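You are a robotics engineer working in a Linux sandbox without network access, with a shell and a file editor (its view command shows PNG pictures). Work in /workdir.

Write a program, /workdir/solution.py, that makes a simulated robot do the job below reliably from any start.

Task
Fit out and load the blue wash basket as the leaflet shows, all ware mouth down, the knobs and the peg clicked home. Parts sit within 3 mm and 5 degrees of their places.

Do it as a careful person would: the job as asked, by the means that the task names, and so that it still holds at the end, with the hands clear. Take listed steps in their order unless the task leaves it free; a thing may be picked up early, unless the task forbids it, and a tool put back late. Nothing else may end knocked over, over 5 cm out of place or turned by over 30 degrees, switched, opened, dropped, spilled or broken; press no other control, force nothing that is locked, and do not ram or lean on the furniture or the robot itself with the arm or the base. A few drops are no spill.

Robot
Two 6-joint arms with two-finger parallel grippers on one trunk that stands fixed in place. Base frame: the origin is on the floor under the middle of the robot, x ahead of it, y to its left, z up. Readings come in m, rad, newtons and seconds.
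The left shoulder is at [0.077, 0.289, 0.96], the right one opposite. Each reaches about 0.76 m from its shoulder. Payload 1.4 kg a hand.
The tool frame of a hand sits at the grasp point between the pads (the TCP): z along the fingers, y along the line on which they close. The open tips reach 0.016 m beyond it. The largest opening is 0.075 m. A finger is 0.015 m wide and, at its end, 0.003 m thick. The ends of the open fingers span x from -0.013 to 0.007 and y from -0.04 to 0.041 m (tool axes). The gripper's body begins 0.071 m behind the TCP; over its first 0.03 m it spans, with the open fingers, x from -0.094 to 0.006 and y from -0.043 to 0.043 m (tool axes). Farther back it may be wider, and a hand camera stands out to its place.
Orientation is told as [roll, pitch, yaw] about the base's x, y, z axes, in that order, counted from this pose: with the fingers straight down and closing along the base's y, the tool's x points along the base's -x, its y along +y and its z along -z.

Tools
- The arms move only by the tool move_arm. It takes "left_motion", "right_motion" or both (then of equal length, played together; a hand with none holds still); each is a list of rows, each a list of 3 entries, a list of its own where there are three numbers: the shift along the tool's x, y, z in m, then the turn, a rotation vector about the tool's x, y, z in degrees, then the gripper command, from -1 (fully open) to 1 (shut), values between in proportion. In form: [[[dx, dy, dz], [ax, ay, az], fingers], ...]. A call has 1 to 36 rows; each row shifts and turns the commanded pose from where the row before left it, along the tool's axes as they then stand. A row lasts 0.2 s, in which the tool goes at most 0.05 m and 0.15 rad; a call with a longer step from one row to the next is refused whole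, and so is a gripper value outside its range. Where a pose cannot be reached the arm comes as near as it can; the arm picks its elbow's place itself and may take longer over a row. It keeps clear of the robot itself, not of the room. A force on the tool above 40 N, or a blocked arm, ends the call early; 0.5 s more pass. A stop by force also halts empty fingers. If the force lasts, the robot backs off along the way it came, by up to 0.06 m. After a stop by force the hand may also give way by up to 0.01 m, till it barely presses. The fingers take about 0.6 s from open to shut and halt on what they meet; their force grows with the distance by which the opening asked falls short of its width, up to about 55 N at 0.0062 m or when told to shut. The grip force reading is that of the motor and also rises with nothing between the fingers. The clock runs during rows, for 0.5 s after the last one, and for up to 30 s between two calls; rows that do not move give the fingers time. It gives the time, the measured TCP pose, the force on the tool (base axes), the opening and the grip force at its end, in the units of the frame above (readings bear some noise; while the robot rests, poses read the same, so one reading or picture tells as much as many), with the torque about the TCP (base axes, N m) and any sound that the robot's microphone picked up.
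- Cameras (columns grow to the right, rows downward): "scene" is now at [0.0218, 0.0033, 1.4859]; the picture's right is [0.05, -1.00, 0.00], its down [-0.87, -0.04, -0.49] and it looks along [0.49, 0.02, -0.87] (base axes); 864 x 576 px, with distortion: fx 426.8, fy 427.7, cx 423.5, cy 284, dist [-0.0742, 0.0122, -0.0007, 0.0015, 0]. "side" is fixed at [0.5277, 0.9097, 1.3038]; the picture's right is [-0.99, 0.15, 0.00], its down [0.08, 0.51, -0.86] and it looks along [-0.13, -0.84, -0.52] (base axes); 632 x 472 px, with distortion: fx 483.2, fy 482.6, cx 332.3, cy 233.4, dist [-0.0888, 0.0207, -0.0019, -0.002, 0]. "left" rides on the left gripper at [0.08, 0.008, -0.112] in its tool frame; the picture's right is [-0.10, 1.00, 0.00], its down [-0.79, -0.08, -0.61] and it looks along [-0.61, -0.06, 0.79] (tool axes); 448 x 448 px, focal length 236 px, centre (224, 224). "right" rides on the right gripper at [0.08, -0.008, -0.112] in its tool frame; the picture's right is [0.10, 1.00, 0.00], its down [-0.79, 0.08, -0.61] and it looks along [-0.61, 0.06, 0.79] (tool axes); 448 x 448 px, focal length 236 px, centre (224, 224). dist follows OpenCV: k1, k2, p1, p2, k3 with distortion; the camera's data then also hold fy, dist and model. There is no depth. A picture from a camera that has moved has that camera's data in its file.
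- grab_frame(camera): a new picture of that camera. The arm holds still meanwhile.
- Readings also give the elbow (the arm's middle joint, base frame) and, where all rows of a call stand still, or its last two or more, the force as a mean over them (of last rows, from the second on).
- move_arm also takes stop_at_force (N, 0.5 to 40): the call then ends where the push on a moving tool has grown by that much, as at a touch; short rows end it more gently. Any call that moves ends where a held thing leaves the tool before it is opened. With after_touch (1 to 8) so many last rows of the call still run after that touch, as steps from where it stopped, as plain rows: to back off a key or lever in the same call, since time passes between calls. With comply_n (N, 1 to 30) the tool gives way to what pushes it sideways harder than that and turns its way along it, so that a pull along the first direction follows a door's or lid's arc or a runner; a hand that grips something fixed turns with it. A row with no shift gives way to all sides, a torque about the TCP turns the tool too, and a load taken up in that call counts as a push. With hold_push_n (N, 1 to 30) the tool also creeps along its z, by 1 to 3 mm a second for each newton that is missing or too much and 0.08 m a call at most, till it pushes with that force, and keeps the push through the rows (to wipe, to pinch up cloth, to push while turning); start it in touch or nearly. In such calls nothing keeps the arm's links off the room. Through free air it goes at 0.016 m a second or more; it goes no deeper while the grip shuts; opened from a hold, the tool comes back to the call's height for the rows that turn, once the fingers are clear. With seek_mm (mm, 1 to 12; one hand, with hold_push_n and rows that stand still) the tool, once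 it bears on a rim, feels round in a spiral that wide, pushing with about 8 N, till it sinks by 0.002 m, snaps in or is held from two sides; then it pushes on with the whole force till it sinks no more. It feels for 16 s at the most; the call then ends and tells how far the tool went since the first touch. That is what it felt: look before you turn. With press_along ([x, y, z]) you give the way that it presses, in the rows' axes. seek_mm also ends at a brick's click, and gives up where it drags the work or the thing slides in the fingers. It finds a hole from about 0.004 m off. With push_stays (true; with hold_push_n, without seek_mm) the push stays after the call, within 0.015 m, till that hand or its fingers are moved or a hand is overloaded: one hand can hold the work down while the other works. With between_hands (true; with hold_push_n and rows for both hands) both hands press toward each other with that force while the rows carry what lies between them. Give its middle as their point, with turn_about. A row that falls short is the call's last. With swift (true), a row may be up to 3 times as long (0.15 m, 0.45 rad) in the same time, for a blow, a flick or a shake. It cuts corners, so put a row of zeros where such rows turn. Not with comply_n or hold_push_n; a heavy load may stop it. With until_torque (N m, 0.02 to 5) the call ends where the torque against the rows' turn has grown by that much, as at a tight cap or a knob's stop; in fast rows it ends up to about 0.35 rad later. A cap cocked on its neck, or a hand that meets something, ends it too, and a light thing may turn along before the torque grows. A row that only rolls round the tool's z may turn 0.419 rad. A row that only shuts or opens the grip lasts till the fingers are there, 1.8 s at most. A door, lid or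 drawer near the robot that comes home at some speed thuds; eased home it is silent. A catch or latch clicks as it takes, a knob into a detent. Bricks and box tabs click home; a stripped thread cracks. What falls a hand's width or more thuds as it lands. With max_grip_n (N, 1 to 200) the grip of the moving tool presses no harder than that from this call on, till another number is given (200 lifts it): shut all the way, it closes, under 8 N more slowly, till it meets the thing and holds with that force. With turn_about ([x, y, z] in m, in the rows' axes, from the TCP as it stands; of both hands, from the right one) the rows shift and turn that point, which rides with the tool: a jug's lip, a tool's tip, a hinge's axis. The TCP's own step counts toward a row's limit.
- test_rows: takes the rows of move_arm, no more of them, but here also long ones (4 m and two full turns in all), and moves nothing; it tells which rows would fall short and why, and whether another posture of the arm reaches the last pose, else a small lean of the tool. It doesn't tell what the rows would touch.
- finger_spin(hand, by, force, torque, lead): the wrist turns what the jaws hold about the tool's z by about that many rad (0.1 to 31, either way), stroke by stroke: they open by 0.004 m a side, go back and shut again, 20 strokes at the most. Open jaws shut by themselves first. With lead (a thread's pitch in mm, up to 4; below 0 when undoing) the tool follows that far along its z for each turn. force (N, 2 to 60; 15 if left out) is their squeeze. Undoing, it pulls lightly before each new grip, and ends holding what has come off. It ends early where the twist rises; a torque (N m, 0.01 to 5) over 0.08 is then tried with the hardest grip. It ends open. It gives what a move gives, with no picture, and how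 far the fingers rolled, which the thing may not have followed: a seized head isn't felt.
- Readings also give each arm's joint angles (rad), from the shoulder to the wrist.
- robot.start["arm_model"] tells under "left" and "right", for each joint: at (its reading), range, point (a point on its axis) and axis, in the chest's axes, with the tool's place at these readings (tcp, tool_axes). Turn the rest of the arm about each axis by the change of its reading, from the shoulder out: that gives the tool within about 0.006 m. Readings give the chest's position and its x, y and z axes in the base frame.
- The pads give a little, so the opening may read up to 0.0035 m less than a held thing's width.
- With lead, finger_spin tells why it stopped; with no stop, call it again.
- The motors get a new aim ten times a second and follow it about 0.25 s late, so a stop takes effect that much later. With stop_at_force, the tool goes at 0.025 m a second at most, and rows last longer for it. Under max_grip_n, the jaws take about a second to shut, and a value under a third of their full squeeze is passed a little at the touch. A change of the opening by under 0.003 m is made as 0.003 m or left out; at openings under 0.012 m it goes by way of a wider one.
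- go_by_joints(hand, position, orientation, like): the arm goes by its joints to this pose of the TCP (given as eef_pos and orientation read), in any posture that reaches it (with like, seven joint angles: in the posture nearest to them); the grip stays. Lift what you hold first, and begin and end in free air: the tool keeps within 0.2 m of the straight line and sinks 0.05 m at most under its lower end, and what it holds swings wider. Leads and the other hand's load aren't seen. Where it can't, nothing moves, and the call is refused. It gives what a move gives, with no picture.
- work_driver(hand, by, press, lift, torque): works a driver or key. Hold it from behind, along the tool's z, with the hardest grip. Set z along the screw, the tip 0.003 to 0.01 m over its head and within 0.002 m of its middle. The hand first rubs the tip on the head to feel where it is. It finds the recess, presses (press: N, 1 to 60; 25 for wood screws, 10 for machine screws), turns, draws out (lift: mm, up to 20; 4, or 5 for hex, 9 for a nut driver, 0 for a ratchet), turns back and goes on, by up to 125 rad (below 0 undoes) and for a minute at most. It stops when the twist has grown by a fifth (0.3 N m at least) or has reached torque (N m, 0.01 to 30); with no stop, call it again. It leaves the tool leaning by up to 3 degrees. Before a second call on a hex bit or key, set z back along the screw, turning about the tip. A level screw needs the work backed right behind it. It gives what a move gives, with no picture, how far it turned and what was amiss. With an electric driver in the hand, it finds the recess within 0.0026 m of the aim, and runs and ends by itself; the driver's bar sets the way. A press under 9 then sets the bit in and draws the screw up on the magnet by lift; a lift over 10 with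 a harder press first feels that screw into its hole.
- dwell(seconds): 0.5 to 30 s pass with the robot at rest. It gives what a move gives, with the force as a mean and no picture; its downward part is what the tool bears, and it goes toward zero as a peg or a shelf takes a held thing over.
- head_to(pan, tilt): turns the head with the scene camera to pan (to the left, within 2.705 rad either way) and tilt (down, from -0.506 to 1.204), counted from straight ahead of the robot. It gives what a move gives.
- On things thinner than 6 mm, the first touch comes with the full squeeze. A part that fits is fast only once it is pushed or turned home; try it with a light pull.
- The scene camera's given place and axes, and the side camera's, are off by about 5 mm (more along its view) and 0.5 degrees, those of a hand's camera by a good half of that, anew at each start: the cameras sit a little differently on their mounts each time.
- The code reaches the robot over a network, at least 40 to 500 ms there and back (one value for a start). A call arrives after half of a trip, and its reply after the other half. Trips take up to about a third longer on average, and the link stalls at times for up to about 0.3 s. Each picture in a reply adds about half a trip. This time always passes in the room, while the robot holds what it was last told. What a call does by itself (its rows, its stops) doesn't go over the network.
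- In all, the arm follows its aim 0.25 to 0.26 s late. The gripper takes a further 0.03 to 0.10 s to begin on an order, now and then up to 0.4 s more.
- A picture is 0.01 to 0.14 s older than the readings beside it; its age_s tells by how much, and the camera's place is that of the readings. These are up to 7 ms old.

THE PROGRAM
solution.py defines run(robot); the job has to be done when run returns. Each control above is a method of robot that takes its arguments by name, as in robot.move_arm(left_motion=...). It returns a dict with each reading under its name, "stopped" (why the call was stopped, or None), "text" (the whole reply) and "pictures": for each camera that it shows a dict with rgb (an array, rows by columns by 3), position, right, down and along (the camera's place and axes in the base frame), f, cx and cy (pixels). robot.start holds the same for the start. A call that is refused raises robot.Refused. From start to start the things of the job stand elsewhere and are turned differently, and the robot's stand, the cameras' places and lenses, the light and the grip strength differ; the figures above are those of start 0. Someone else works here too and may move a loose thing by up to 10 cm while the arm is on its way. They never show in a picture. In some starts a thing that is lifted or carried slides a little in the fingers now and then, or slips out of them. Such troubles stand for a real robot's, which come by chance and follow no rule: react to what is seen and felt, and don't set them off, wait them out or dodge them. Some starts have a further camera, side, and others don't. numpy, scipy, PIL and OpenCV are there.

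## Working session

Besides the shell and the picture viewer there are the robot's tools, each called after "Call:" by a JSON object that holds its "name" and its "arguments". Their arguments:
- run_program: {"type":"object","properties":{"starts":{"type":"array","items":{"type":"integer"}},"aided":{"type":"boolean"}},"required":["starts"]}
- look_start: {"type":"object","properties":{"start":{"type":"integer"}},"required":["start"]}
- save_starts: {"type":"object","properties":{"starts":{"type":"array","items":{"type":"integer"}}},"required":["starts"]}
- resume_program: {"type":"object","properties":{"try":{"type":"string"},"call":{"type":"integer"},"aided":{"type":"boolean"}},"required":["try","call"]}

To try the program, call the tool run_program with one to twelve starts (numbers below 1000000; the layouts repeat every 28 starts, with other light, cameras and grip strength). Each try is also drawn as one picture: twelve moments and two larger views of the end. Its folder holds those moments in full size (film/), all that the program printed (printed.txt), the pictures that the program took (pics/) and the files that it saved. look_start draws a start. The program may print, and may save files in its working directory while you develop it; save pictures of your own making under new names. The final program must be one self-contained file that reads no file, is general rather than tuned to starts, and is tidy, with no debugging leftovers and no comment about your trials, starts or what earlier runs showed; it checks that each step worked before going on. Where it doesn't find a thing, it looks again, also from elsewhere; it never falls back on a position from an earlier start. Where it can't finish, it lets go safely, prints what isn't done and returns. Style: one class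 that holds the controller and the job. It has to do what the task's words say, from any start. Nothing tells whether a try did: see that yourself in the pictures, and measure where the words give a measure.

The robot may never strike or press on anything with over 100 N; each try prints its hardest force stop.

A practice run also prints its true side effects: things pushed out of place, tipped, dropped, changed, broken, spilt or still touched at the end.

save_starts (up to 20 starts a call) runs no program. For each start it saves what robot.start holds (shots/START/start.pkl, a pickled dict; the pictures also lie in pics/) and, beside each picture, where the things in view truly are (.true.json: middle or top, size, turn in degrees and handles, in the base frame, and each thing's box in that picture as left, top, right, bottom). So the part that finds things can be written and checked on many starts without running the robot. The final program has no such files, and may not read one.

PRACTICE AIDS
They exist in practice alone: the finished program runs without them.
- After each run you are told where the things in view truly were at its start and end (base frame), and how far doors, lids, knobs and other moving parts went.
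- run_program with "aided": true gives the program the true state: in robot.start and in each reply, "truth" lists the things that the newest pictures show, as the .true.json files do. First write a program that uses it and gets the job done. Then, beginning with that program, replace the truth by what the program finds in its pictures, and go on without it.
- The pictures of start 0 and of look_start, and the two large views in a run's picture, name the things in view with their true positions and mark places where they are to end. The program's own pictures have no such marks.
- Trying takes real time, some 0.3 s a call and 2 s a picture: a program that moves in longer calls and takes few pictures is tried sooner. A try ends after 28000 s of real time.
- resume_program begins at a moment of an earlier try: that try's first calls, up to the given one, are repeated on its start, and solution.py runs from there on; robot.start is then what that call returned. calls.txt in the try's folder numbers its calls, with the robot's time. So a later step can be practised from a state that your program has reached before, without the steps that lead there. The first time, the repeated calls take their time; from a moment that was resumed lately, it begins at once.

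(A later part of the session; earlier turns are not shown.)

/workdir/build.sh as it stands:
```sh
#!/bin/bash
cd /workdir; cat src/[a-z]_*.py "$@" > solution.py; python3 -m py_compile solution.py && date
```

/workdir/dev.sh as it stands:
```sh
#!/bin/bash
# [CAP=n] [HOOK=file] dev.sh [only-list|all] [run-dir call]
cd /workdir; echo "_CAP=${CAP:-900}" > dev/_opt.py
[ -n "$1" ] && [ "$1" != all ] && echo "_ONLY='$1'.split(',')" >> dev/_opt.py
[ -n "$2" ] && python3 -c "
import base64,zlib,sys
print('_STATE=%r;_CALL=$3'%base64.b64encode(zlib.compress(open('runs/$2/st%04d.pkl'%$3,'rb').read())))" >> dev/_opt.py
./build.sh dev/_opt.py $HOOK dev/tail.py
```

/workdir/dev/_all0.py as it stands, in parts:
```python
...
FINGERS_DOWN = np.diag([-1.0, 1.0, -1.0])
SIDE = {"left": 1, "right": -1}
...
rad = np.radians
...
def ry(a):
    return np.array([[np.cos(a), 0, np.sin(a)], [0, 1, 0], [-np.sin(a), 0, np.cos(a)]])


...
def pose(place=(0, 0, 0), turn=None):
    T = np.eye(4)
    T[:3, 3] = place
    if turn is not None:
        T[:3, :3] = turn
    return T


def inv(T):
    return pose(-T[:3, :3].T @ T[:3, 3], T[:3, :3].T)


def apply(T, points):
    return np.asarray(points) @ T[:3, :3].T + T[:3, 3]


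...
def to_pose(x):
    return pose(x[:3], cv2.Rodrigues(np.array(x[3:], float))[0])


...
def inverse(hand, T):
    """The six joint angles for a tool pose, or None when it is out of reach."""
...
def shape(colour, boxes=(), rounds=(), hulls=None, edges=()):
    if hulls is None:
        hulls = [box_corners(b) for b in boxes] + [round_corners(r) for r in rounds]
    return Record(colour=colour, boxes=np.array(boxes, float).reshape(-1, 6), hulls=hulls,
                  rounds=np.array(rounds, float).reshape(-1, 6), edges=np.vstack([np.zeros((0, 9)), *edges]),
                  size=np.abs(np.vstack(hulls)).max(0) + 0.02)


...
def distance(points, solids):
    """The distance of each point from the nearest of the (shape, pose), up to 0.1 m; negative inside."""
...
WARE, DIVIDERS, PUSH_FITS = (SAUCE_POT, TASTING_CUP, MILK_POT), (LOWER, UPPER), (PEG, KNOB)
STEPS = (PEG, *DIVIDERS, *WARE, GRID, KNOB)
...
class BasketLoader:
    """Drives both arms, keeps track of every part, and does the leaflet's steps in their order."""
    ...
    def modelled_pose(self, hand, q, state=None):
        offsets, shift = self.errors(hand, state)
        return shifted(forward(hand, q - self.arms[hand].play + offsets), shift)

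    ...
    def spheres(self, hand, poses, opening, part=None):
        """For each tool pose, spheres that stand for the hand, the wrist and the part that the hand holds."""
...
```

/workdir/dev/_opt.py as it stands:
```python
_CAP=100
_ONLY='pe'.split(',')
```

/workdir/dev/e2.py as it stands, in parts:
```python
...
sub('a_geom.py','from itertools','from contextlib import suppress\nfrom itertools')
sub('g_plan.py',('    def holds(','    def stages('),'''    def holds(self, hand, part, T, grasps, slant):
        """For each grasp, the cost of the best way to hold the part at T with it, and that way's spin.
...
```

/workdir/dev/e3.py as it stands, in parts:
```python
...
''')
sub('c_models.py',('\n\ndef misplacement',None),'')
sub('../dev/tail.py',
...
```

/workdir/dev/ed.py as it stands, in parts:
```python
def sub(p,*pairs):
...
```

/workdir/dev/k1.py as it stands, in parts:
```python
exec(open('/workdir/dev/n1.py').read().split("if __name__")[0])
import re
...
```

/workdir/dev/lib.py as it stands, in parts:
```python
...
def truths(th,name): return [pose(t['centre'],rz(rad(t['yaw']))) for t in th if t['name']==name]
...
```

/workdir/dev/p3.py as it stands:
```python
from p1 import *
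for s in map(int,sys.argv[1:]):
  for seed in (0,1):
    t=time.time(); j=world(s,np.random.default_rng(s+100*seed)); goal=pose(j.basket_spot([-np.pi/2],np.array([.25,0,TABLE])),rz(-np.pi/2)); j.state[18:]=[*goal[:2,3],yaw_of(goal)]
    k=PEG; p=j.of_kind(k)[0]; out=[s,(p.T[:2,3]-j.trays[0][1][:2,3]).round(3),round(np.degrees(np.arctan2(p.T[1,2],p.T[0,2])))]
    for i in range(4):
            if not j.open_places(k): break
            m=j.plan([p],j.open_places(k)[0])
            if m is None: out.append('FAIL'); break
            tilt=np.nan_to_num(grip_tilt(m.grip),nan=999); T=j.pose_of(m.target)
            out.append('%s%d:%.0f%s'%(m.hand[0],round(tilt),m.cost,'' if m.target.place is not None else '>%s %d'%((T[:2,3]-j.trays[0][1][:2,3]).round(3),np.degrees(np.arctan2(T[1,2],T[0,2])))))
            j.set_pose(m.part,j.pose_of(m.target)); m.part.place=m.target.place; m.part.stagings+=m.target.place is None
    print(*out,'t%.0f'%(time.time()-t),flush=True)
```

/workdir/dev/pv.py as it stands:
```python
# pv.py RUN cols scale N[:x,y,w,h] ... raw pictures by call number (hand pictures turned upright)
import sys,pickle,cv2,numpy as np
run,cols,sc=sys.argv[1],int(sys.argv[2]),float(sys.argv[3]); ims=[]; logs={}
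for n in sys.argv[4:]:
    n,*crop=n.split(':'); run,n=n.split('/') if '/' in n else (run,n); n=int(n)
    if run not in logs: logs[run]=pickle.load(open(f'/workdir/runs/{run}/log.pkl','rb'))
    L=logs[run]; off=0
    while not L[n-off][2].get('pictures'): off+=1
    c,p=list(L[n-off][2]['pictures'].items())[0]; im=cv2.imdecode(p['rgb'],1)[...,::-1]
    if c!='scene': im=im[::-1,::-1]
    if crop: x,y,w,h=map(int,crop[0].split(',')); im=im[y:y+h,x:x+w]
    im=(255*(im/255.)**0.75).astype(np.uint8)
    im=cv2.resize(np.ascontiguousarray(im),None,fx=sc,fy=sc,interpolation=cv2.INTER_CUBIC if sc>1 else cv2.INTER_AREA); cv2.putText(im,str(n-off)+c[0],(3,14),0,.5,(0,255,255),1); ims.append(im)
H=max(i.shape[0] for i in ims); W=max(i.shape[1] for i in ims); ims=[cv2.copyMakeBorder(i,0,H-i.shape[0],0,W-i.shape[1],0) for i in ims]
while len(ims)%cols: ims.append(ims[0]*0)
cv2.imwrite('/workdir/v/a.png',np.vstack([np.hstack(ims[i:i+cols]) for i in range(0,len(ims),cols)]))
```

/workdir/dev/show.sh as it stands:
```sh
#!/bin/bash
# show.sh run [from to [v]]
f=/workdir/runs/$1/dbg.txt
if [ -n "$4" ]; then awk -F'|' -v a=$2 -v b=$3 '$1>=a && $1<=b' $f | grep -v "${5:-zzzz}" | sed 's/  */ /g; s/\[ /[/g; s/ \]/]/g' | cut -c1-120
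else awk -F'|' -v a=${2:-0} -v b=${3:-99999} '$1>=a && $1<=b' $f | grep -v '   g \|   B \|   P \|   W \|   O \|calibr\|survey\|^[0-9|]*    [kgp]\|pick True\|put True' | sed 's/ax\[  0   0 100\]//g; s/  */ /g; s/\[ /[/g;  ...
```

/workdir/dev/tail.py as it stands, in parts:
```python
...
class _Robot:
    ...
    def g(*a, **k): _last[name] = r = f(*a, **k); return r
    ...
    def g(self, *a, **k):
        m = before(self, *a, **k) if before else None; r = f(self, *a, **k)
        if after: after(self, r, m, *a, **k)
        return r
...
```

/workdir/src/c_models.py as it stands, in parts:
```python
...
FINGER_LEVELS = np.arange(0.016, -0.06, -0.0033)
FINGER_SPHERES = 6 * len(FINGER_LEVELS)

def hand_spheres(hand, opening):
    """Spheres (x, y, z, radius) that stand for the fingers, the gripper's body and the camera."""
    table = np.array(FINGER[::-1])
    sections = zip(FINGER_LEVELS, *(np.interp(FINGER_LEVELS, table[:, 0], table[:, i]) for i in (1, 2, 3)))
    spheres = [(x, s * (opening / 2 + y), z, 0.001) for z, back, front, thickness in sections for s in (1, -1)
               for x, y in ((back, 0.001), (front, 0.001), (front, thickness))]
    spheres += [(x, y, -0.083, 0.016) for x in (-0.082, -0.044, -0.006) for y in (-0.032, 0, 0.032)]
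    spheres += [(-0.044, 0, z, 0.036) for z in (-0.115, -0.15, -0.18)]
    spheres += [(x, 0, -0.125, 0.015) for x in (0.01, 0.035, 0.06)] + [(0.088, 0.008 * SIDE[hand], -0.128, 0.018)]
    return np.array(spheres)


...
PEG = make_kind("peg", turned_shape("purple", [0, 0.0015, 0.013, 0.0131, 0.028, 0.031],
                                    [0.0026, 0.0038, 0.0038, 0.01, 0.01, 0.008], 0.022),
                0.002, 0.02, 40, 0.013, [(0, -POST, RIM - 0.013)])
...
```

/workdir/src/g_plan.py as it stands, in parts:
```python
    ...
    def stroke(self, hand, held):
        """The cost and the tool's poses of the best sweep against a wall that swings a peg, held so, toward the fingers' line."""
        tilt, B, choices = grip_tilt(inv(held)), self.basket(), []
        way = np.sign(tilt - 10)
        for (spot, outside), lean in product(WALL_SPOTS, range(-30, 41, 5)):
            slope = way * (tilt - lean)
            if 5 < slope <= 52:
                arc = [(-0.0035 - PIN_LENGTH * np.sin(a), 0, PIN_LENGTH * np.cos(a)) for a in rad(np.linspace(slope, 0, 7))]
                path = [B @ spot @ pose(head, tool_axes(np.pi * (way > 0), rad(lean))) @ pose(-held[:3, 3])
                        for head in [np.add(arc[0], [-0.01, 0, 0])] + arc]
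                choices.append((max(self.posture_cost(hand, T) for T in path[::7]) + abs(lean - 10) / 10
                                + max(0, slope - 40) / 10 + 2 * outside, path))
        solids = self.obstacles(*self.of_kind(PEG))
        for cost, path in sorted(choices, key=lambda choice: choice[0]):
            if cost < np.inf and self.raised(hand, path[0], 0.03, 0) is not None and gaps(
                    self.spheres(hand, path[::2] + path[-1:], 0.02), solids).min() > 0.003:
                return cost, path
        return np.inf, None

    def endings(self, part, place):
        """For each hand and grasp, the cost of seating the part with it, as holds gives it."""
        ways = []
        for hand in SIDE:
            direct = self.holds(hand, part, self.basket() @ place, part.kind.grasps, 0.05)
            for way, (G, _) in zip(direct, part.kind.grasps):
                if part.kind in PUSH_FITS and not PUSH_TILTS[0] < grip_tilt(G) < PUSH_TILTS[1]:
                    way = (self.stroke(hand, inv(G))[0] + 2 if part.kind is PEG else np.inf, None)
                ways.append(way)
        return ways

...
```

```bash
cd /workdir; for s in 86 91 105; do echo == $s; dev/show.sh 017_start$s 50 101 v '   [BW] \|   g ' | cut -c1-200; grep '   R' runs/017_start$s/dbg.txt | cut -c1-260; done
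```

```text
== 86
51|129 P r peg table True 0.94 n68 s0.3 [-1.5 -0.5 -0.][0.8 0.1 0.1]
55|136 pick False open 32.9 F 0
60|146 examine peg True [412 -210 757] ax[48 -88 2] 
60|146 PLAN peg [412 -210 757] ax[48 -88 2] right tilt 90 w20 cost 17 -> place [333 142 794] ax[0 0 100] t4
63|159 P r peg table True 0.93 n67 s0.2 [-2.4 -1.7 0.4][-0. 0.8 -0.]
67|166 pick False open 33.3 F 0
72|176 examine peg True [412 -210 756] ax[49 -87 1] 
72|176 PLAN peg [412 -210 756] ax[49 -87 1] right tilt 90 w20 cost 20 -> place [333 142 794] ax[0 0 100] t4
75|188 P r peg table True 0.94 n68 s0.2 [-2.2 -1.8 0.5][0. 0.5 -0.2]
79|195 pick False open 33.1 F 0
84|205 examine peg True [411 -210 757] ax[48 -88 2] 
84|205 PLAN peg [411 -210 757] ax[48 -88 2] right tilt 90 w20 cost 23 -> place [333 142 794] ax[0 0 100] t4
87|218 P r peg table True 0.93 n67 s0.2 [0. -1.5 -0.][0.3 0.5 0.1]
90|223 pick True open 19.8 F 33
92|225 P r peg right True 0.95 n53 s0.2 [-0.2 0.1 -0.2][1.6 0.9 0.9]
92|225 put False
94|228 P r peg right True 0.97 n53 s0.2 [-0.1 0.1 0.1][0.3 0.6 -0.]
96|231 P r peg right True 0.96 n51 s0.2 [-0.1 0.1 0.2][-0.7 0.7 0.]
96|231 O True [[0.7, 0.8, 24.0]]
98|234 put True
101|238 CAP
== 91
51|133 pick True open 19.8 F 36
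53|135 P r peg right True 0.94 n49 s-0.0 [0. 0.1 -0.5][-0.2 -0.2 -0.4]
54|140 STOP stopped in row 16 (right hand): the held thing left the tool; the commanded pose is now the measured one
54|140 SOUND heard: thud
54|140 put False
57|145 put False
57|145 set_aside True
61|153 search peg True ['[471 84 772] ax[0 0 100]']
67|168 examine peg True [481 83 762] ax[60 78 -15] 
67|168 PLAN peg [481 83 762] ax[60 78 -15] left tilt nan w31 cost 16 -> stage [473 256 750] ax[-87 50 0] t20
70|198 P l peg basket True 0.81 n63 s0.3 [0.1 1.8 -3.6][5.2 -5.6 1.4]
74|206 pick True open 30.1 F 34
76|208 P l peg left True 0.67 n43 s0.2 [-0.7 0.6 -0.1][2.1 -0.4 0.4]
78|215 P l peg left True 0.96 n48 s0.3 [-0.3 -0.2 0.8][-0.1 0.7 0.1]
78|215 O True [[0.6, -0.2, 24.8]]
80|219 put True
88|237 examine peg True [470 251 752] ax[-87 49 3] 
88|237 PLAN peg [470 251 752] ax[-87 49 3] left tilt -40 w20 cost 6 -> place [292 106 794] ax[0 0 100] t5
91|255 P l peg table True 0.96 n90 s0.4 [-0.5 1.8 -0.5][-1.5 0.8 -0.1]
97|264 pick True open 19.6 F 38
99|267 P l peg left True 0.87 n42 s0.4 [-0.3 0.6 -0.5][-0.8 -0.4 0.1]
101|273 CAP
== 105
52|129 pick True open 19.7 F 33
54|131 P r peg right True 0.88 n50 s-0.4 [1.6 0.8 -0.2][-0.6 2.1 -0.2]
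54|131 put False
56|135 P r peg right True 0.95 n51 s-0.3 [0.4 0.3 -0.8][0.1 0.3 0.1]
58|139 P r peg right True 0.96 n52 s-0.1 [0.2 -0.1 -0.4][0.3 -0.2 -0.]
58|139 O True [[-0.1, -0.4, 22.7]]
60|143 put True
63|147 set_aside True
68|157 examine peg True [410 -271 757] ax[87 -50 0] 
68|157 PLAN peg [410 -271 757] ax[87 -50 0] right tilt 90 w20 cost 13 -> place [338 -1 794] ax[0 0 100] t4
71|170 P r peg table True 0.93 n66 s-0.1 [-1.7 -2.5 -0.1][1.3 0.3 0.2]
75|177 pick False open 32.7 F 0
80|187 examine peg True [409 -272 757] ax[86 -50 2] 
80|187 PLAN peg [409 -272 757] ax[86 -50 2] right tilt 90 w20 cost 17 -> place [338 -1 794] ax[0 0 100] t4
83|199 P r peg table True 0.83 n59 s0.0 [0.8 -1.3 -0.5][1.1 0.4 0.1]
86|206 pick True open 19.7 F 34
88|208 P r peg right True 0.97 n56 s-0.0 [0.2 0.1 -1.][0.9 1.8 -0.2]
88|208 put False
90|211 P r peg right True 0.94 n55 s0.0 [-0. -0. 0.1][0.5 0. -0.1]
93|221 P r peg right True 0.96 n57 s-0.0 [0. -0. -0.1][-0.2 0.3 0.1]
93|221 O True [[-2.9, -2.0, 21.6]]
97|227 put True
100|232 set_aside True
101|233 CAP
```

```bash
cd /workdir; dev/show.sh 017_start86 45 56 v '   [BW] '; dev/show.sh 017_start86 63 67 v '   [BW] '; dev/show.sh 017_start105 71 75 v; dev/show.sh 017_start91 44 57 v; grep PLAN runs/017_start105/dbg.txt | head -1;  python3 dev/pv.py 017_start86 3 0.8 51:0,100,448,348 63:0,100,448,348 017_start105/71:0,100,448,348
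```

```text
48|116 examine peg True [414 -209 757] ax[48 -88 2] 
48|116 PLAN peg [414 -209 757] ax[48 -88 2] right tilt 90 w20 cost 15 -> place [333 142 794] ax[0 0 100] t4
51|129 P r peg table True 0.94 n68 s0.3 [-1.5 -0.5 -0.][0.8 0.1 0.1]
52|131 g True [-0.3 -0.1 -0.1][-0.1 0.1 -0.2] z47.4 [-0.2 0.3 0.8]
53|133 g True [0.9 0.1 13.8][-0. -0.4 -0.2] z39.4 [-2.6 0.4 8.9]
54|134 g True [0.9 0.1 13.7][-0. -0.4 -0.2] z39.3 [-2.9 -0.7 8.9]
55|136 g True [-0.1 -0. -1.6][0. 0.2 0.4] z87.7 [1. 0.9 -1.]
55|136 pick False open 32.9 F 0
63|159 P r peg table True 0.93 n67 s0.2 [-2.4 -1.7 0.4][-0. 0.8 -0.]
64|161 g True [-0.3 0.6 -0.][0.1 0. -0.] z48.1 [0.5 -0.2 0.2]
65|162 g True [1.4 0.8 10.2][0.1 -0.3 -0.] z36.4 [-2.1 0.6 6.7]
66|164 g True [1.4 0.8 10.2][0.2 -0.3 0.1] z36.4 [-1.4 0.5 7.7]
67|166 g True [0.1 -0.6 -0.7][-0. -0.1 0.] z85.7 [-0.4 0. -0.1]
67|166 pick False open 33.3 F 0
71|170 P r peg table True 0.93 n66 s-0.1 [-1.7 -2.5 -0.1][1.3 0.3 0.2]
72|172 g True [0.7 0.5 1.1][-0.3 -0. 0.2] z49.4 [0.7 0. -0.3]
73|174 g True [2. 0.2 8.3][0.5 -0.6 0.3] z34.6 [-1. -0.3 4.7]
74|175 g True [2.3 0.6 8.][0.4 -0.6 0.4] z34.3 [-2.5 -1.1 8.8]
75|177 g True [-0.5 0.4 -0.8][-0.6 0.3 -0.3] z83.5 [-0.3 -0.6 -0.9]
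75|177 pick False open 32.7 F 0
45|115 examine peg True [293 -214 750] ax[71 70 -5] 
45|115 PLAN peg [293 -214 750] ax[71 70 -5] right tilt 90 w20 cost 10 -> place [291 106 794] ax[0 0 100] t5
48|128 P r peg table True 0.92 n66 s0.2 [-0.4 -0.7 -0.][-0.3 -0.7 -0.3]
49|130 g True [-0.4 0.5 0.1][0.3 0.2 0.] z41.2 [-0.3 -1.1 -0.3]
50|132 g True [-0.3 -0.1 0.7][-0. 0.3 0.1] z19.8 [-0.1 -0.1 1.]
51|133 pick True open 19.8 F 36
52|135 g True [0.9 0.8 1.][0. -0.1 -0.] z69.8 [0. -0.6 -1.4]
53|135 P r peg right True 0.94 n49 s-0.0 [0. 0.1 -0.5][-0.2 -0.2 -0.4]
54|140 STOP stopped in row 16 (right hand): the held thing left the tool; the commanded pose is now the measured one
54|140 SOUND heard: thud
54|140 put False
55|143 g True [-0.1 -0.5 -0.9][-0.2 -0. 0.1] z179.8 [-0.7 -1. -0.8]
57|145 put False
57|145 set_aside True
43|109 PLAN peg [ 419 -321  759] ax[87 49 -1] right tilt 90 w20 cost 10 -> place [338  -1 794] ax[  0   0 100] t4
```

View /workdir/v/a.png

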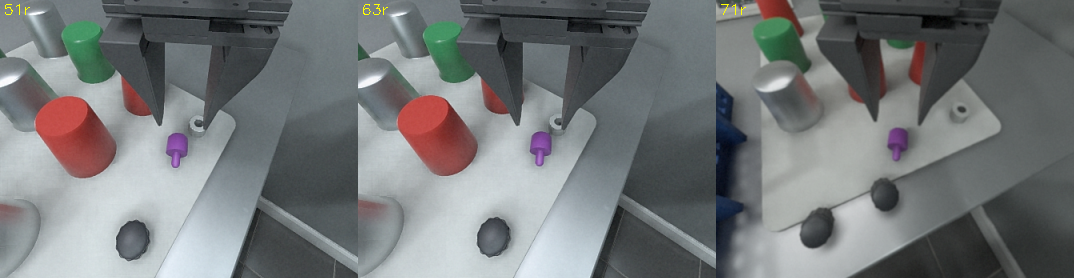

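```bash
cd /workdir; cat > /tmp/e.py <<'E'
import sys; sys.path.insert(0,'/workdir/dev')
from ed import sub
sub('c_models.py','FINGER_SPHERES = 6 * len','FINGER_SPHERES = 8 * len',
'for x, y in ((back, 0.001), (front, 0.001), (front, thickness))]','for x in (back, front) for y in (0.001, thickness)]')
sub('g_plan.py','range(-30, 41, 5)','range(-35, 51, 5)','if 5 < slope <= 52:','if 5 < slope <= 64:',
'+ max(0, slope - 40) / 10 + 2 * outside','+ (slope / 45) ** 4 + 2 * outside',
'''way = (self.stroke(hand, inv(G))[0] + 2 if part.kind is PEG else np.inf, None)''',
'''strokes = (self.stroke(hand, pose(turn=ry(slip)) @ inv(G))[0] for slip in (-0.08, 0.08))
                    way = (max(strokes) + 2 if part.kind is PEG else np.inf, None)''')
E
python3 /tmp/e.py;  export OMP_NUM_THREADS=1; python3 dev/p3.py 0 2 3 4 5 6 7 9 10 11 12 13
```

```text
0 [-0.221 -0.107] -67 r90:10 t13
0 [-0.146 -0.009] 104 r75:9 t13
2 [-0.168  0.014] 68 r90:9 t10
2 [-0.21 -0.01] -64 r64:14 t10
3 [-0.217 -0.07 ] -72 r75:10 t8
3 [-0.195 -0.072] 65 r75:9 t8
4 [-0.135 -0.023] -9 r999:12>[-0.165 -0.03 ] 119 l-40:7 t41
4 [-0.145  0.008] 78 r90:10 t13
5 [-0.149  0.027] -175 l-40:8 t10
5 [-0.164  0.059] 35 r105:12 t9
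6 [-0.174 -0.052] 133 l-40:7 t10
6 [-0.132 -0.103] 44 r999:13>[-0.165 -0.01 ] 180 l-40:8 t27
7 [-0.167  0.039] -81 r75:9 t13
7 [-0.163 -0.033] -179 r-75:12 t13
9 [-0.142 -0.061] -143 r-60:11 t10
9 [-0.173  0.033] -90 r90:10 t10
10 [-0.134 -0.075] -62 r-90:17>[-0.145 -0.03 ] -90 r75:10 t44
10 [-0.137 -0.023] -104 r75:11 t14
11 [-0.213 -0.02 ] -144 r-46:10 t9
11 [-0.212 -0.076] -178 r-75:11 t10
12 [-0.192 -0.071] -119 r-40:14 t10
12 [-0.214  0.034] -73 r64:13 t10
13 [-0.143  0.035] -68 r-75:12 t14
13 [-0.218 -0.084] 52 l-46:12 t14
```

```bash
cd /workdir; CAP=95 ./dev.sh pe
```

```text
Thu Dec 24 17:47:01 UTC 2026
```

Call:
{"name": "run_program", "arguments": {"starts": [84,89,105]}}

```text
start 84: the program ran to its end; ended at 207 s after 96 calls; force stops 0; side effects: wb peg is still touched; picture: runs/018_start84/film.png
truly, at the start (base frame, m): wash basket middle [0.5, 0.052, 0.789], turned -29.0 degrees; lower divider middle [0.355, 0.38, 0.767], turned -94.0 degrees; upper divider middle [0.423, 0.375, 0.767], turned -94.0 degrees; lower divider middle [0.389, 0.378, 0.767], turned -94.0 degrees; upper divider middle [0.457, 0.373, 0.767], turned -94.0 degrees; sauce pot middle [0.518, -0.26, 0.779], turned -90.0 degrees; sauce pot middle [0.435, -0.177, 0.779], turned -90.0 degrees; sauce pot middle [0.601, -0.343, 0.779], turned -90.0 degrees; tasting cup middle [0.435, -0.343, 0.781], turned -90.0 degrees; tasting cup middle [0.601, -0.177, 0.781], turned -90.0 degrees; tasting cup middle [0.435, -0.26, 0.781], turned -90.0 degrees; milk pot middle [0.518, -0.343, 0.779], turned -90.0 degrees; milk pot middle [0.518, -0.177, 0.779], turned -90.0 degrees; milk pot middle [0.601, -0.26, 0.779], turned -90.0 degrees; hold-down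 grid middle [0.57, 0.366, 0.761], turned -94.0 degrees; lock knob middle [0.333, -0.136, 0.758], turned 167.0 degrees
truly, at the end (base frame, m): wash basket middle [0.392, 0.017, 0.789], turned -93.0 degrees; lower divider middle [0.355, 0.38, 0.767], turned -94.0 degrees; upper divider middle [0.423, 0.375, 0.767], turned -94.0 degrees; lower divider middle [0.389, 0.378, 0.767], turned -94.0 degrees; upper divider middle [0.457, 0.373, 0.767], turned -94.0 degrees; sauce pot middle [0.518, -0.26, 0.779], turned -90.0 degrees; sauce pot middle [0.435, -0.177, 0.779], turned -90.0 degrees; sauce pot middle [0.601, -0.343, 0.779], turned -90.0 degrees; tasting cup middle [0.435, -0.343, 0.781], turned -90.0 degrees; tasting cup middle [0.601, -0.177, 0.781], turned -90.0 degrees; tasting cup middle [0.435, -0.26, 0.781], turned -90.0 degrees; milk pot middle [0.518, -0.343, 0.779], turned -90.0 degrees; milk pot middle [0.518, -0.177, 0.779], turned -90.0 degrees; milk pot middle [0.601, -0.26, 0.779], turned -90.0 degrees; hold-down grid middle [0.57, 0.366, 0.761], turned -94.0 degrees; lock knob middle [0.333, -0.136, 0.758], turned 167.0 degrees
cpu 39 calls 96

start 89: the program ran to its end; ended at 220 s after 96 calls; force stops 0; side effects: none; picture: runs/018_start89/film.png
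truly, at the start (base frame, m): wash basket middle [0.49, 0.147, 0.789], turned 170.0 degrees; lower divider middle [0.401, 0.452, 0.767], turned -90.0 degrees; upper divider middle [0.469, 0.452, 0.767], turned -90.0 degrees; lower divider middle [0.435, 0.452, 0.767], turned -90.0 degrees; upper divider middle [0.503, 0.452, 0.767], turned -90.0 degrees; sauce pot middle [0.568, -0.16, 0.779], turned -90.0 degrees; sauce pot middle [0.485, -0.077, 0.779], turned -90.0 degrees; sauce pot middle [0.651, -0.243, 0.779], turned -90.0 degrees; tasting cup middle [0.485, -0.243, 0.781], turned -90.0 degrees; tasting cup middle [0.651, -0.077, 0.781], turned -90.0 degrees; tasting cup middle [0.485, -0.16, 0.781], turned -90.0 degrees; milk pot middle [0.568, -0.243, 0.779], turned -90.0 degrees; milk pot middle [0.568, -0.077, 0.779], turned -90.0 degrees; milk pot middle [0.651, -0.16, 0.779], turned -90.0 degrees; hold-down grid middle [0.616, 0.452, 0.761], turned -90.0 degrees; lock knob middle [0.362, -0.114, 0.75], turned -105.0 degrees
truly, at the end (base frame, m): wash basket middle [0.432, 0.098, 0.789], turned -91.0 degrees; lower divider middle [0.401, 0.452, 0.767], turned -90.0 degrees; upper divider middle [0.469, 0.452, 0.767], turned -90.0 degrees; lower divider middle [0.435, 0.452, 0.767], turned -90.0 degrees; upper divider middle [0.503, 0.452, 0.767], turned -90.0 degrees; sauce pot middle [0.568, -0.16, 0.779], turned -90.0 degrees; sauce pot middle [0.485, -0.077, 0.779], turned -90.0 degrees; sauce pot middle [0.651, -0.243, 0.779], turned -90.0 degrees; tasting cup middle [0.485, -0.243, 0.781], turned -90.0 degrees; tasting cup middle [0.651, -0.077, 0.781], turned -90.0 degrees; tasting cup middle [0.485, -0.16, 0.781], turned -90.0 degrees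; milk pot middle [0.568, -0.243, 0.779], turned -90.0 degrees; milk pot middle [0.568, -0.077, 0.779], turned -90.0 degrees; milk pot middle [0.651, -0.16, 0.779], turned -90.0 degrees; hold-down grid middle [0.616, 0.452, 0.761], turned -90.0 degrees; lock knob middle [0.362, -0.114, 0.75], turned -105.0 degrees
cpu 49 calls 96

start 105: the program ran to its end; ended at 206 s after 96 calls; force stops 0; side effects: wb peg is still touched; picture: runs/018_start105/film.png
truly, at the start (base frame, m): wash basket middle [0.517, 0.035, 0.789], turned 177.0 degrees; lower divider middle [0.407, 0.381, 0.767], turned -93.0 degrees; upper divider middle [0.475, 0.377, 0.767], turned -93.0 degrees; lower divider middle [0.441, 0.379, 0.767], turned -93.0 degrees; upper divider middle [0.509, 0.375, 0.767], turned -93.0 degrees; sauce pot middle [0.568, -0.26, 0.779], turned -90.0 degrees; sauce pot middle [0.485, -0.177, 0.779], turned -90.0 degrees; sauce pot middle [0.651, -0.343, 0.779], turned -90.0 degrees; tasting cup middle [0.485, -0.343, 0.781], turned -90.0 degrees; tasting cup middle [0.651, -0.177, 0.781], turned -90.0 degrees; tasting cup middle [0.485, -0.26, 0.781], turned -90.0 degrees; milk pot middle [0.568, -0.343, 0.779], turned -90.0 degrees; milk pot middle [0.568, -0.177, 0.779], turned -90.0 degrees; milk pot middle [0.651, -0.26, 0.779], turned -90.0 degrees; hold-down grid middle [0.68, 0.424, 0.761], turned -165.0 degrees; lock knob middle [0.364, -0.177, 0.754], turned -12.0 degrees
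truly, at the end (base frame, m): wash basket middle [0.426, 0.001, 0.789], turned -94.0 degrees; lower divider middle [0.407, 0.381, 0.767], turned -93.0 degrees; upper divider middle [0.475, 0.377, 0.767], turned -93.0 degrees; lower divider middle [0.441, 0.379, 0.767], turned -93.0 degrees; upper divider middle [0.509, 0.375, 0.767], turned -93.0 degrees; sauce pot middle [0.568, -0.26, 0.779], turned -90.0 degrees; sauce pot middle [0.485, -0.177, 0.779], turned -90.0 degrees; sauce pot middle [0.651, -0.343, 0.779], turned -90.0 degrees; tasting cup middle [0.485, -0.343, 0.781], turned -90.0 degrees; tasting cup middle [0.651, -0.177, 0.781], turned -90.0 degrees; tasting cup middle [0.488, -0.264, 0.781], turned -90.0 degrees; milk pot middle [0.568, -0.343, 0.779], turned -90.0 degrees; milk pot middle [0.568, -0.177, 0.779], turned -90.0 degrees; milk pot middle [0.651, -0.26, 0.779], turned -90.0 degrees; hold-down grid middle [0.68, 0.424, 0.761], turned -165.0 degrees; lock knob middle [0.364, -0.177, 0.754], turned -12.0 degrees
cpu 33 calls 96
```

```bash
cd /workdir; for s in 84 89 105; do echo == $s; dev/show.sh 018_start$s 42 101 v '   [BWR] ' | head -42; grep '   R' runs/018_start$s/dbg.txt | cut -c1-260; done
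```

```text
== 84
43|108 examine peg True [327 -298 758] ax[-69 72 4] 
43|108 PLAN peg [327 -298 758] ax[-69 72 4] right tilt -75 w20 cost 11 -> place [292 0 794] ax[0 0 100] t16
46|132 P r peg table True 0.95 n72 s0.1 [-0.8 -1.2 0.5][0.7 -0.4 -0.1]
47|134 g True [-1.7 0.6 -1.9][-0.3 0.4 0.] z47.6 [0.6 -0.3 0.5]
48|135 g True [0.1 0.9 0.8][0. -0.2 0.3] z50.3 [-0.6 -0.5 -0.2]
49|137 g True [-1.5 0.2 -1.2][-0. 0.2 0.1] z26.3 [-0.3 -0.3 0.6]
50|139 pick True open 19.8 F 33
51|140 g True [0.9 -0.2 0.4][-0.1 -0.1 -0.3] z76.0 [-0.5 0.1 -0.8]
52|140 P r peg right True 0.97 n43 s0.2 [-0.5 0.6 -0.6][0.2 0.7 0.5]
54|148 P r peg right True 0.75 n34 s0.3 [-0.1 -0.1 0.5][0.3 0.3 -0.1]
55|150 g True [0. 0.2 0.1][0.1 0.3 -0.2] z63.5 [-0.1 0. -0.7]
60|157 g True [1.4 0.6 -0.9][-0. 0.1 0.] z103.1 [-0.9 0.3 -0.6]
61|157 swung -76.56358424790739 [-2.7 0.2 7.8]
61|157 P r peg right True 0.90 n42 s0.0 [0. 0. 0.2][-0.7 0.1 0.2]
63|161 P r peg right True 0.81 n36 s0.2 [0.1 -0.2 0.5][-0.1 -0.2 -0.1]
64|163 g True [1.9 0.3 0.2][0. 0. 0.2] z62.5 [-1.2 -1.4 0.6]
69|170 g True [1.3 0.6 -1.4][-0. -0.1 -0.1] z101.7 [0.3 -0.3 -1.2]
70|170 swung -72.35039919796762 [-2.1 -0.1 6.4]
70|170 P r peg right True 0.83 n37 s0.1 [-0.1 -0.1 0.3][0.7 -0. -0.1]
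72|173 P r peg right True 0.84 n37 s0.1 [0.1 -0.2 -0.1][1. 0.1 -0.]
73|176 g True [-1. -1.8 -1.][-0.1 0.3 0.1] z59.3 [-0.1 -1.1 0.5]
78|183 g True [1.8 2.4 -0.][0. 0.3 -0.] z102.0 [-0.5 0.2 0.1]
79|183 swung -74.04024144928827 [-1.8 0. 6.3]
79|183 P r peg right True 0.86 n39 s-0.0 [-0. 0. -0.2][0.1 -0. -0.1]
81|186 P r peg right True 0.72 n33 s0.0 [0. -0. -0.1][0.3 0.1 0.]
82|188 g True [1.8 0.9 1.7][0.2 -0.2 0.2] z62.3 [0.3 0.1 0.8]
87|195 g True [1.2 1.4 0.7][0.3 -0.1 0.3] z103.1 [0.2 -0.1 -0.7]
88|195 swung -74.36667251140854 [-2.1 0. 6.8]
88|195 P r peg right True 0.87 n39 s0.0 [-0. 0. -0.1][-0.1 -0. -0.1]
90|199 P r peg right True 0.80 n35 s0.0 [0. -0. -0.][0.2 0.1 0.1]
91|201 g True [0.8 0.1 -0.8][0.2 -0.2 -0.1] z60.2 [0. -1.3 0.2]
96|207 CAP
61|157    R 44.96743924456473 [(-4, np.float64(0.81), 37), (-9, np.float64(0.79), 35), (-13, np.float64(0.77), 35), (-34, np.float64(0.56), 27), (-56, np.float64(0.74), 34), (-59, np.float64(0.77), 36), (-63, np.float64(0.82), 36), (-74, np.float64(0.88), 40),
70|170    R 45.79744778909145 [(-5, np.float64(0.82), 37), (-9, np.float64(0.81), 36), (-13, np.float64(0.76), 35), (-35, np.float64(0.57), 28), (-55, np.float64(0.72), 33), (-59, np.float64(0.78), 36), (-63, np.float64(0.82), 36), (-72, np.float64(0.86), 40),
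79|183    R 49.027311777115614 [(-3, np.float64(0.8), 36), (-8, np.float64(0.78), 36), (-12, np.float64(0.78), 34), (-15, np.float64(0.75), 35), (-52, np.float64(0.68), 31), (-55, np.float64(0.74), 34), (-59, np.float64(0.76), 35), (-64, np.float64(0.77), 36),
88|195    R 49.489728489071425 [(-2, np.float64(0.78), 35), (-7, np.float64(0.75), 35), (-11, np.float64(0.76), 34), (-15, np.float64(0.72), 34), (-51, np.float64(0.62), 28), (-56, np.float64(0.71), 32), (-59, np.float64(0.75), 34), (-64, np.float64(0.75), 34)
== 89
43|105 examine peg True [360 -214 750] ax[-100 3 -6] 
43|105 PLAN peg [360 -214 750] ax[-100 3 -6] left tilt 75 w20 cost 14 -> place [330 101 794] ax[0 0 100] t11
47|133 P l peg table True 0.88 n62 s0.6 [0.1 -0.5 1.2][1.4 -0.2 0.1]
48|135 g True [1.4 -0.8 2.8][-0.8 0.1 0.1] z44.1 [-0.3 1.9 -0.1]
49|136 g True [1.8 -0.3 0.3][-0. -0.1 0.2] z41.6 [-1.6 2.4 0.]
50|137 g True [1.4 -0.4 -0.5][-0.1 -0.2 0.] z40.8 [0.5 -1.7 0.3]
51|138 g True [0.1 1.7 -1.5][0.5 0.1 -0.] z39.8 [0.6 -0.6 -0.5]
52|140 g True [-0.5 -0. 7.1][0.2 0. -0.1] z26.4 [-2.9 3. 3.7]
53|141 g True [-0.3 0.4 6.6][0.2 -0. 0.1] z25.9 [-1.8 -0.5 4.3]
54|143 pick True open 19.5 F 36
55|145 g True [0.6 0.2 -2.9][-0.2 0.3 0.1] z71.6 [-0.1 1. -1.]
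56|145 P l peg left True 0.94 n52 s0.5 [0.4 0. 1.6][0.3 -1.5 0.2]
57|147 SOUND pproached as far as the arm can: row 3 (row 3: the arm would meet the other arm; short by 0.014 m and 0.0 r
58|148 g sync left True [-0.5 -0.3 -0.4][-0. 0. -0.1]
59|150 SOUND pproached as far as the arm can: row 3 (row 3: the arm would meet the other arm; short by 0.013 m and 0.0 r
59|150 put False
60|152 SOUND proached as far as the arm can: row 1 (row 1: the arm would meet the other arm; short by 0.02 m and 0.017 r
61|153 SOUND proached as far as the arm can: row 1 (row 1: the arm would meet the other arm; short by 0.03 m and 0.017 r
61|153 g False [4.7 -8.1 -49.6][0.1 0. -0.] z118.9 [-0.9 1.4 -0.1]
62|154 SOUND pproached as far as the arm can: row 1 (row 1: the arm would meet the other arm; short by 0.015 m and 0.0 r
63|154 P l peg left True 0.96 n54 s0.4 [0.2 0.1 0.7][-0.1 -0.7 0.]
64|154 g sync left False [0. 0. 0.][0. 0. 0.]
65|157 SOUND pproached as far as the arm can: row 2 (row 2: the arm would meet the other arm; short by 0.019 m and 0.0 r
66|157 g sync left False [0. 0. 0.][0. 0. 0.]
67|159 SOUND roached as far as the arm can: row 1 (row 1: the arm would meet the other arm; short by 0.017 m and 0.017 r
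67|159 put False
68|160 SOUND pproached as far as the arm can: row 1 (row 1: the arm would meet the other arm; short by 0.017 m and 0.0 r
69|160 SOUND pproached as far as the arm can: row 1 (row 1: the arm would meet the other arm; short by 0.028 m and 0.0 r
69|160 g False [7.8 -12.9 -49.6][-0. -0. 0.] z129.3 [0. 0.4 -0.4]
70|161 SOUND pproached as far as the arm can: row 1 (row 1: the arm would meet the other arm; short by 0.015 m and 0.0 r
71|161 P l peg left True 0.96 n54 s0.3 [0.1 0.1 0.4][-0. -0.5 -0.]
72|161 g sync left False [0. 0. 0.][0. 0. 0.]
73|164 SOUND roached as far as the arm can: row 1 (row 1: the arm would meet the other arm; short by 0.017 m and 0.017 r
74|164 g sync left False [0. 0. 0.][0. 0. 0.]
75|165 SOUND roached as far as the arm can: row 1 (row 1: the arm would meet the other arm; short by 0.017 m and 0.017 r
75|165 put False
76|166 SOUND roached as far as the arm can: row 1 (row 1: the arm would meet the other arm; short by 0.023 m and 0.017 r
77|167 SOUND proached as far as the arm can: row 1 (row 1: the arm would meet the other arm; short by 0.03 m and 0.017 r
77|167 g False [6.2 -10.6 -49.2][-0.1 -0. 0.] z130.4 [-0.5 0.5 -1.]
78|168 SOUND pproached as far as the arm can: row 1 (row 1: the arm would meet the other arm; short by 0.015 m and 0.0 r
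79|168 P l peg left True 0.96 n54 s0.3 [0.1 0. 0.2][0. -0.2 0.]
80|168 g sync left False [0. 0. 0.][0. 0. 0.]
== 105
43|110 examine peg True [418 -322 758] ax[87 49 -2] 
43|110 PLAN peg [418 -322 758] ax[87 49 -2] right tilt 90 w20 cost 13 -> place [338 1 794] ax[0 0 100] t10
46|127 P r peg table True 0.89 n63 s-0.0 [0.8 -0.2 -0.5][0.9 1.1 -0.]
47|129 g True [-1.3 0.3 -1.5][0.2 0.2 -0.] z46.6 [-1.4 0.3 -0.3]
48|130 g True [-1.3 0.5 -0.3][0. 0.4 0.1] z47.9 [0.1 0.9 -0.7]
49|132 g True [0.8 0.2 0.4][0. -0.2 0.1] z48.6 [-0.2 0.4 -1.3]
50|134 g True [-0.1 -0.6 4.][0. -0.1 0.1] z30.2 [-2. 0.5 3.8]
51|135 g True [-0.1 -0.1 3.9][0. -0.1 0.2] z30.0 [-1.2 -0.8 5.]
52|137 pick True open 19.7 F 33
53|139 g True [0.4 0. 0.3][-0. 0.2 0.] z80.3 [0.5 -0.6 -0.4]
54|139 P r peg right True 0.97 n54 s-0.2 [0.8 0.4 -0.8][0. 1. -0.1]
56|145 P r peg right True 0.82 n53 s-0.2 [0.5 -0. -0.1][-0. -0.3 -0.2]
57|147 g True [-0.4 0.3 -0.8][0. -0. 0.1] z62.7 [0.1 0.3 0.9]
62|154 g True [0.7 -0. -2.1][-0. -0.2 -0.] z102.2 [-0.1 -0.2 -0.2]
63|154 swung 88.0182147750265 [-2.7 0. 15.3]
63|154 P r peg right True 0.76 n50 s-0.0 [0.2 -0.1 -0.][0.1 0.4 -0.1]
65|158 P r peg right True 0.80 n50 s-0.0 [0.1 0. -0.1][-0. 0.6 0.]
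66|160 g True [-0.2 -0.9 0.3][0. 0. -0.] z64.3 [0.6 0.5 -0.8]
71|168 g True [-0.1 1.9 -0.8][0.2 0.2 0.1] z104.9 [0.5 0.9 -1.7]
72|168 swung 92.03528493528847 [-2.2 -0. 14.9]
72|168 P r peg right True 0.77 n50 s-0.0 [-0. -0. 0.][-0.1 -0.5 0.]
74|172 P r peg right True 0.79 n50 s-0.0 [0.3 -0. 0.1][0. -1.2 -0.]
75|174 g True [-0.6 -0.4 0.8][0. -0. 0.1] z64.7 [0.6 -0.3 1.1]
80|181 g True [-0.3 0.7 -0.4][0. -0.2 -0.1] z104.2 [-0.4 -0.1 -0.3]
81|181 swung 86.97928798053005 [-2.5 -0.1 15.]
81|181 P r peg right True 0.80 n51 s-0.1 [0.1 -0. -0.][0.1 -0.2 -0.1]
83|185 P r peg right True 0.75 n48 s-0.1 [0.4 0. -0.2][-0.1 0.2 0.1]
84|187 g True [0.3 0.7 0.2][-0.1 0.4 0.2] z64.9 [0.1 0.3 0.8]
89|195 g True [-1.3 -0.7 -1.5][0. 0.1 -0.1] z104.3 [-1.1 0.6 -0.2]
90|195 swung 88.24278315833214 [-2.3 -0.1 15.1]
90|195 P r peg right True 0.80 n50 s-0.1 [0.5 0. -0.1][-0.2 -1. 0.1]
92|198 P r peg right True 0.87 n50 s-0.1 [0.4 0. -0.1][-0.1 -0.5 0.1]
93|200 g True [-0.3 0.9 0.7][0.2 0.2 -0.1] z65.6 [-0.1 0.1 1.]
96|206 CAP
63|154    R -45.60781511136669 [(37, np.float64(0.79), 44), (38, np.float64(0.84), 46), (39, np.float64(0.86), 46), (40, np.float64(0.84), 45), (59, np.float64(0.65), 31), (63, np.float64(0.6), 29), (86, np.float64(0.89), 47), (88, np.float64(0.92), 50), (89, 
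72|168    R -49.02606662404905 [(34, np.float64(0.82), 45), (35, np.float64(0.82), 47), (36, np.float64(0.83), 48), (41, np.float64(0.78), 41), (44, np.float64(0.69), 35), (59, np.float64(0.63), 31), (71, np.float64(0.63), 32), (87, np.float64(0.85), 44), (90,
81|181    R -45.25905803564132 [(38, np.float64(0.81), 45), (40, np.float64(0.86), 46), (41, np.float64(0.86), 44), (42, np.float64(0.82), 44), (58, np.float64(0.59), 29), (64, np.float64(0.61), 31), (85, np.float64(0.93), 49), (86, np.float64(0.93), 51), (87,
90|195    R -47.025130292632 [(29, np.float64(0.55), 31), (40, np.float64(0.87), 48), (41, np.float64(0.88), 47), (42, np.float64(0.9), 47), (42, np.float64(0.87), 47), (60, np.float64(0.62), 32), (72, np.float64(0.66), 36), (85, np.float64(0.93), 49), (86, np
```

```bash
cd /workdir; python3 dev/pv.py 018_start84 4 1.3 54:124,150,200,200 59:124,150,200,200 61:124,150,200,200 68:124,150,200,200 018_start105/56:124,150,200,200 61:124,150,200,200 63:124,150,200,200 70:124,150,200,200; python3 - <<'E'
import pickle
for r,a in (('018_start84',55),('018_start105',57)):
  L=pickle.load(open(f'/workdir/runs/{r}/log.pkl','rb'))
  for k in range(a,a+6):
    n,kw,q=L[k]; print(k,n,{x:v for x,v in kw.items() if 'motion' not in x},q.get('right_grip_width'),q.get('right_finger_force'),q.get('right_wrist_force'),q.get('right_eef_pos'))
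E
```

```text
55 move_arm {} 0.0198 33.6 [-0.1, 0.0, -0.7] [0.3379, -0.1255, 0.803]
56 move_arm {'max_grip_n': 3} 0.0205 7.1 [-0.4, -0.1, 0.4] [0.3368, -0.1276, 0.8004]
57 move_arm {} 0.0205 6.8 [-1.2, -3.8, 1.0] [0.3358, -0.1061, 0.8136]
58 move_arm {'max_grip_n': 40} 0.0198 29.4 [-0.8, -3.8, 0.3] [0.3356, -0.1059, 0.8139]
59 grab_frame {'camera': 'right'} None None None None
60 move_arm {} 0.0198 29.2 [-0.9, 0.3, -0.6] [0.3396, -0.1066, 0.8436]
57 move_arm {} 0.0197 32.7 [0.1, 0.3, 0.9] [0.5585, -0.0655, 0.818]
58 move_arm {'max_grip_n': 3} 0.0203 6.6 [-0.7, -0.9, 0.1] [0.5582, -0.0656, 0.8175]
59 move_arm {} 0.0203 6.8 [2.0, 0.3, -0.1] [0.5365, -0.0625, 0.8294]
60 move_arm {'max_grip_n': 40} 0.0197 30.0 [0.8, 0.9, -0.4] [0.5361, -0.0628, 0.8293]
61 grab_frame {'camera': 'right'} None None None None
62 move_arm {} 0.0197 29.6 [-0.1, -0.2, -0.2] [0.5395, -0.0648, 0.8586]
```

View /workdir/v/a.png

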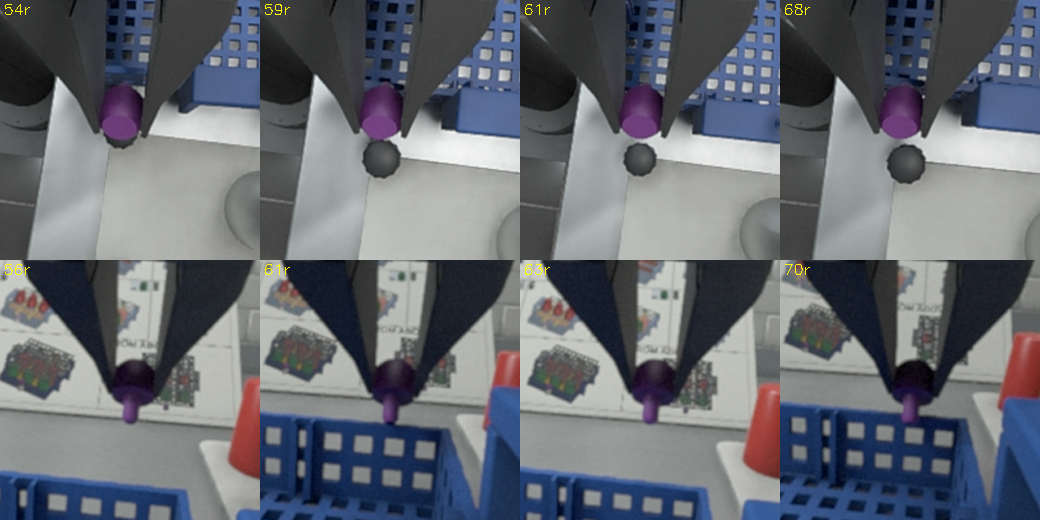

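```bash
cd /workdir; cat > dev/gap.py <<'E'
# gap.py RUN [from to]: least gap of the commanded paths from the ware and dividers at their true start places
exec(open('/workdir/dev/lib.py').read())
import json,io
run=sys.argv[1]; a,b=(int(sys.argv[2]),int(sys.argv[3])) if len(sys.argv)>2 else (0,9999)
L=pickle.load(open(f'runs/{run}/log.pkl','rb')); s=int(run.split('start')[1])%28
class U(pickle.Unpickler):
    def persistent_load(self,p): return STEPS[p[1]] if p[0]=='k' else STEPS[p[1]].places[p[2]]
j=BasketLoader.__new__(BasketLoader); vars(j).update(U(open(sorted(glob.glob(f'runs/{run}/st*.pkl'))[-1],'rb')).load())
th={}
for f in glob.glob(f'shots/{s}/pics/*.true.json'):
    for t in json.load(open(f))['things']: th[(t['name'],tuple(t['centre']))]=t
sol=[(k.form,T) for k in (*WARE,*DIVIDERS) for T in truths(list(th.values()),k.name)]
rd=lambda r,h: pose(r[h+'_eef_pos'],Rotation.from_euler('xyz',r[h+'_orientation']).as_matrix()@FINGERS_DOWN)
last=L[0][2]
for n,(name,kw,r) in enumerate(L):
    for h in SIDE:
        if name=='move_arm' and h+'_motion' in kw and a<=n<=b:
            T=rd(r,h); P=[T]
            for row in kw[h+'_motion'][::-1]:
                T=T@inv(to_pose(np.r_[row[0],rad(row[1])])); P.append(T)
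            P=[j.modelled_pose(h,q) for q in (inverse(h,T) for T in P[::-1]) if q is not None]
            j.arms[h].local=np.eye(4); S=j.spheres(h,P,r[h+'_grip_width']); g=np.array([(distance(S[...,:3].reshape(-1,3),[x]).reshape(S.shape[:2])-S[...,3]) for x in sol])
            i=np.unravel_index(g.argmin(),g.shape)
            if g.min()<.014: print(n,h,'gap %.0f'%(1e3*g.min()),'thing',(sol[i[0]][1][:2,3]*1e3).round(),'row %d/%d'%(i[1],len(P)),'sphere',(apply(inv(P[i[1]]),S[i[1],i[2],:3])*1e3).round())
E
export OMP_NUM_THREADS=1; python3 dev/gap.py 018_start105; echo; python3 dev/gap.py 017_start86 0 70; echo; python3 dev/gap.py 017_start105 0 80;
```

```text
47 right gap -0 thing [ 485. -343.] row 4/6 sphere [-43. -31. -30.]
48 right gap -3 thing [ 485. -343.] row 0/3 sphere [-46. -33. -33.]
49 right gap 1 thing [ 485. -343.] row 1/3 sphere [-40. -30. -27.]
50 right gap -6 thing [ 485. -343.] row 4/6 sphere [-49. -34. -37.]
51 right gap -8 thing [ 485. -343.] row 0/4 sphere [-49. -34. -37.]
52 right gap 3 thing [ 485. -343.] row 0/2 sphere [-55. -30. -43.]
53 right gap 2 thing [ 485. -260.] row 0/7 sphere [-82.   0. -83.]

45 right gap 11 thing [ 485. -160.] row 18/20 sphere [-22.  43.  -4.]
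47 right gap 5 thing [ 485. -160.] row 0/14 sphere [-27.  44. -10.]
52 right gap 5 thing [ 485. -243.] row 4/6 sphere [-46.  33. -33.]
53 right gap -1 thing [ 485. -243.] row 4/6 sphere [-49.  34. -37.]
54 right gap -1 thing [ 485. -243.] row 3/5 sphere [-49.  34. -37.]
55 right gap -10 thing [ 485. -243.] row 0/7 sphere [-64.  41. -53.]
59 right gap 13 thing [ 485. -160.] row 1/20 sphere [-19.  43.  -1.]
64 right gap 7 thing [ 485. -243.] row 4/6 sphere [-46.  33. -33.]
65 right gap -1 thing [ 485. -243.] row 4/6 sphere [-52.  35. -40.]
66 right gap -1 thing [ 485. -243.] row 0/5 sphere [-52.  35. -40.]
67 right gap -8 thing [ 485. -243.] row 0/7 sphere [-68.  42. -57.]

42 right gap 13 thing [ 485. -343.] row 14/17 sphere [-16. -42.   3.]
47 right gap 3 thing [ 485. -343.] row 4/6 sphere [-43. -31. -30.]
48 right gap 3 thing [ 485. -343.] row 1/3 sphere [-43. -31. -30.]
49 right gap 0 thing [ 485. -343.] row 0/4 sphere [-49. -34. -37.]
50 right gap 1 thing [ 485. -343.] row 0/3 sphere [-35. -27. -20.]
51 right gap -1 thing [ 485. -343.] row 4/6 sphere [-52. -36. -40.]
52 right gap 6 thing [ 485. -343.] row 0/2 sphere [-55. -30. -43.]
53 right gap 3 thing [ 485. -260.] row 0/7 sphere [-71.  11. -60.]
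59 right gap 10 thing [ 485. -260.] row 2/4 sphere [-49.  27. -37.]
60 right gap 2 thing [ 485. -260.] row 4/6 sphere [-58.  31. -47.]
61 right gap -0 thing [ 485. -260.] row 0/3 sphere [-61.  33. -50.]
62 right gap -1 thing [ 485. -260.] row 0/2 sphere [-55.  36. -43.]
63 right gap -2 thing [ 485. -260.] row 0/7 sphere [-58.  37. -47.]
72 right gap 6 thing [ 485. -260.] row 4/6 sphere [-43.  31. -30.]
73 right gap -2 thing [ 485. -260.] row 4/6 sphere [-49.  34. -37.]
74 right gap -3 thing [ 485. -260.] row 2/4 sphere [-49.  34. -37.]
75 right gap -10 thing [ 485. -260.] row 0/7 sphere [-64.  41. -53.]
```

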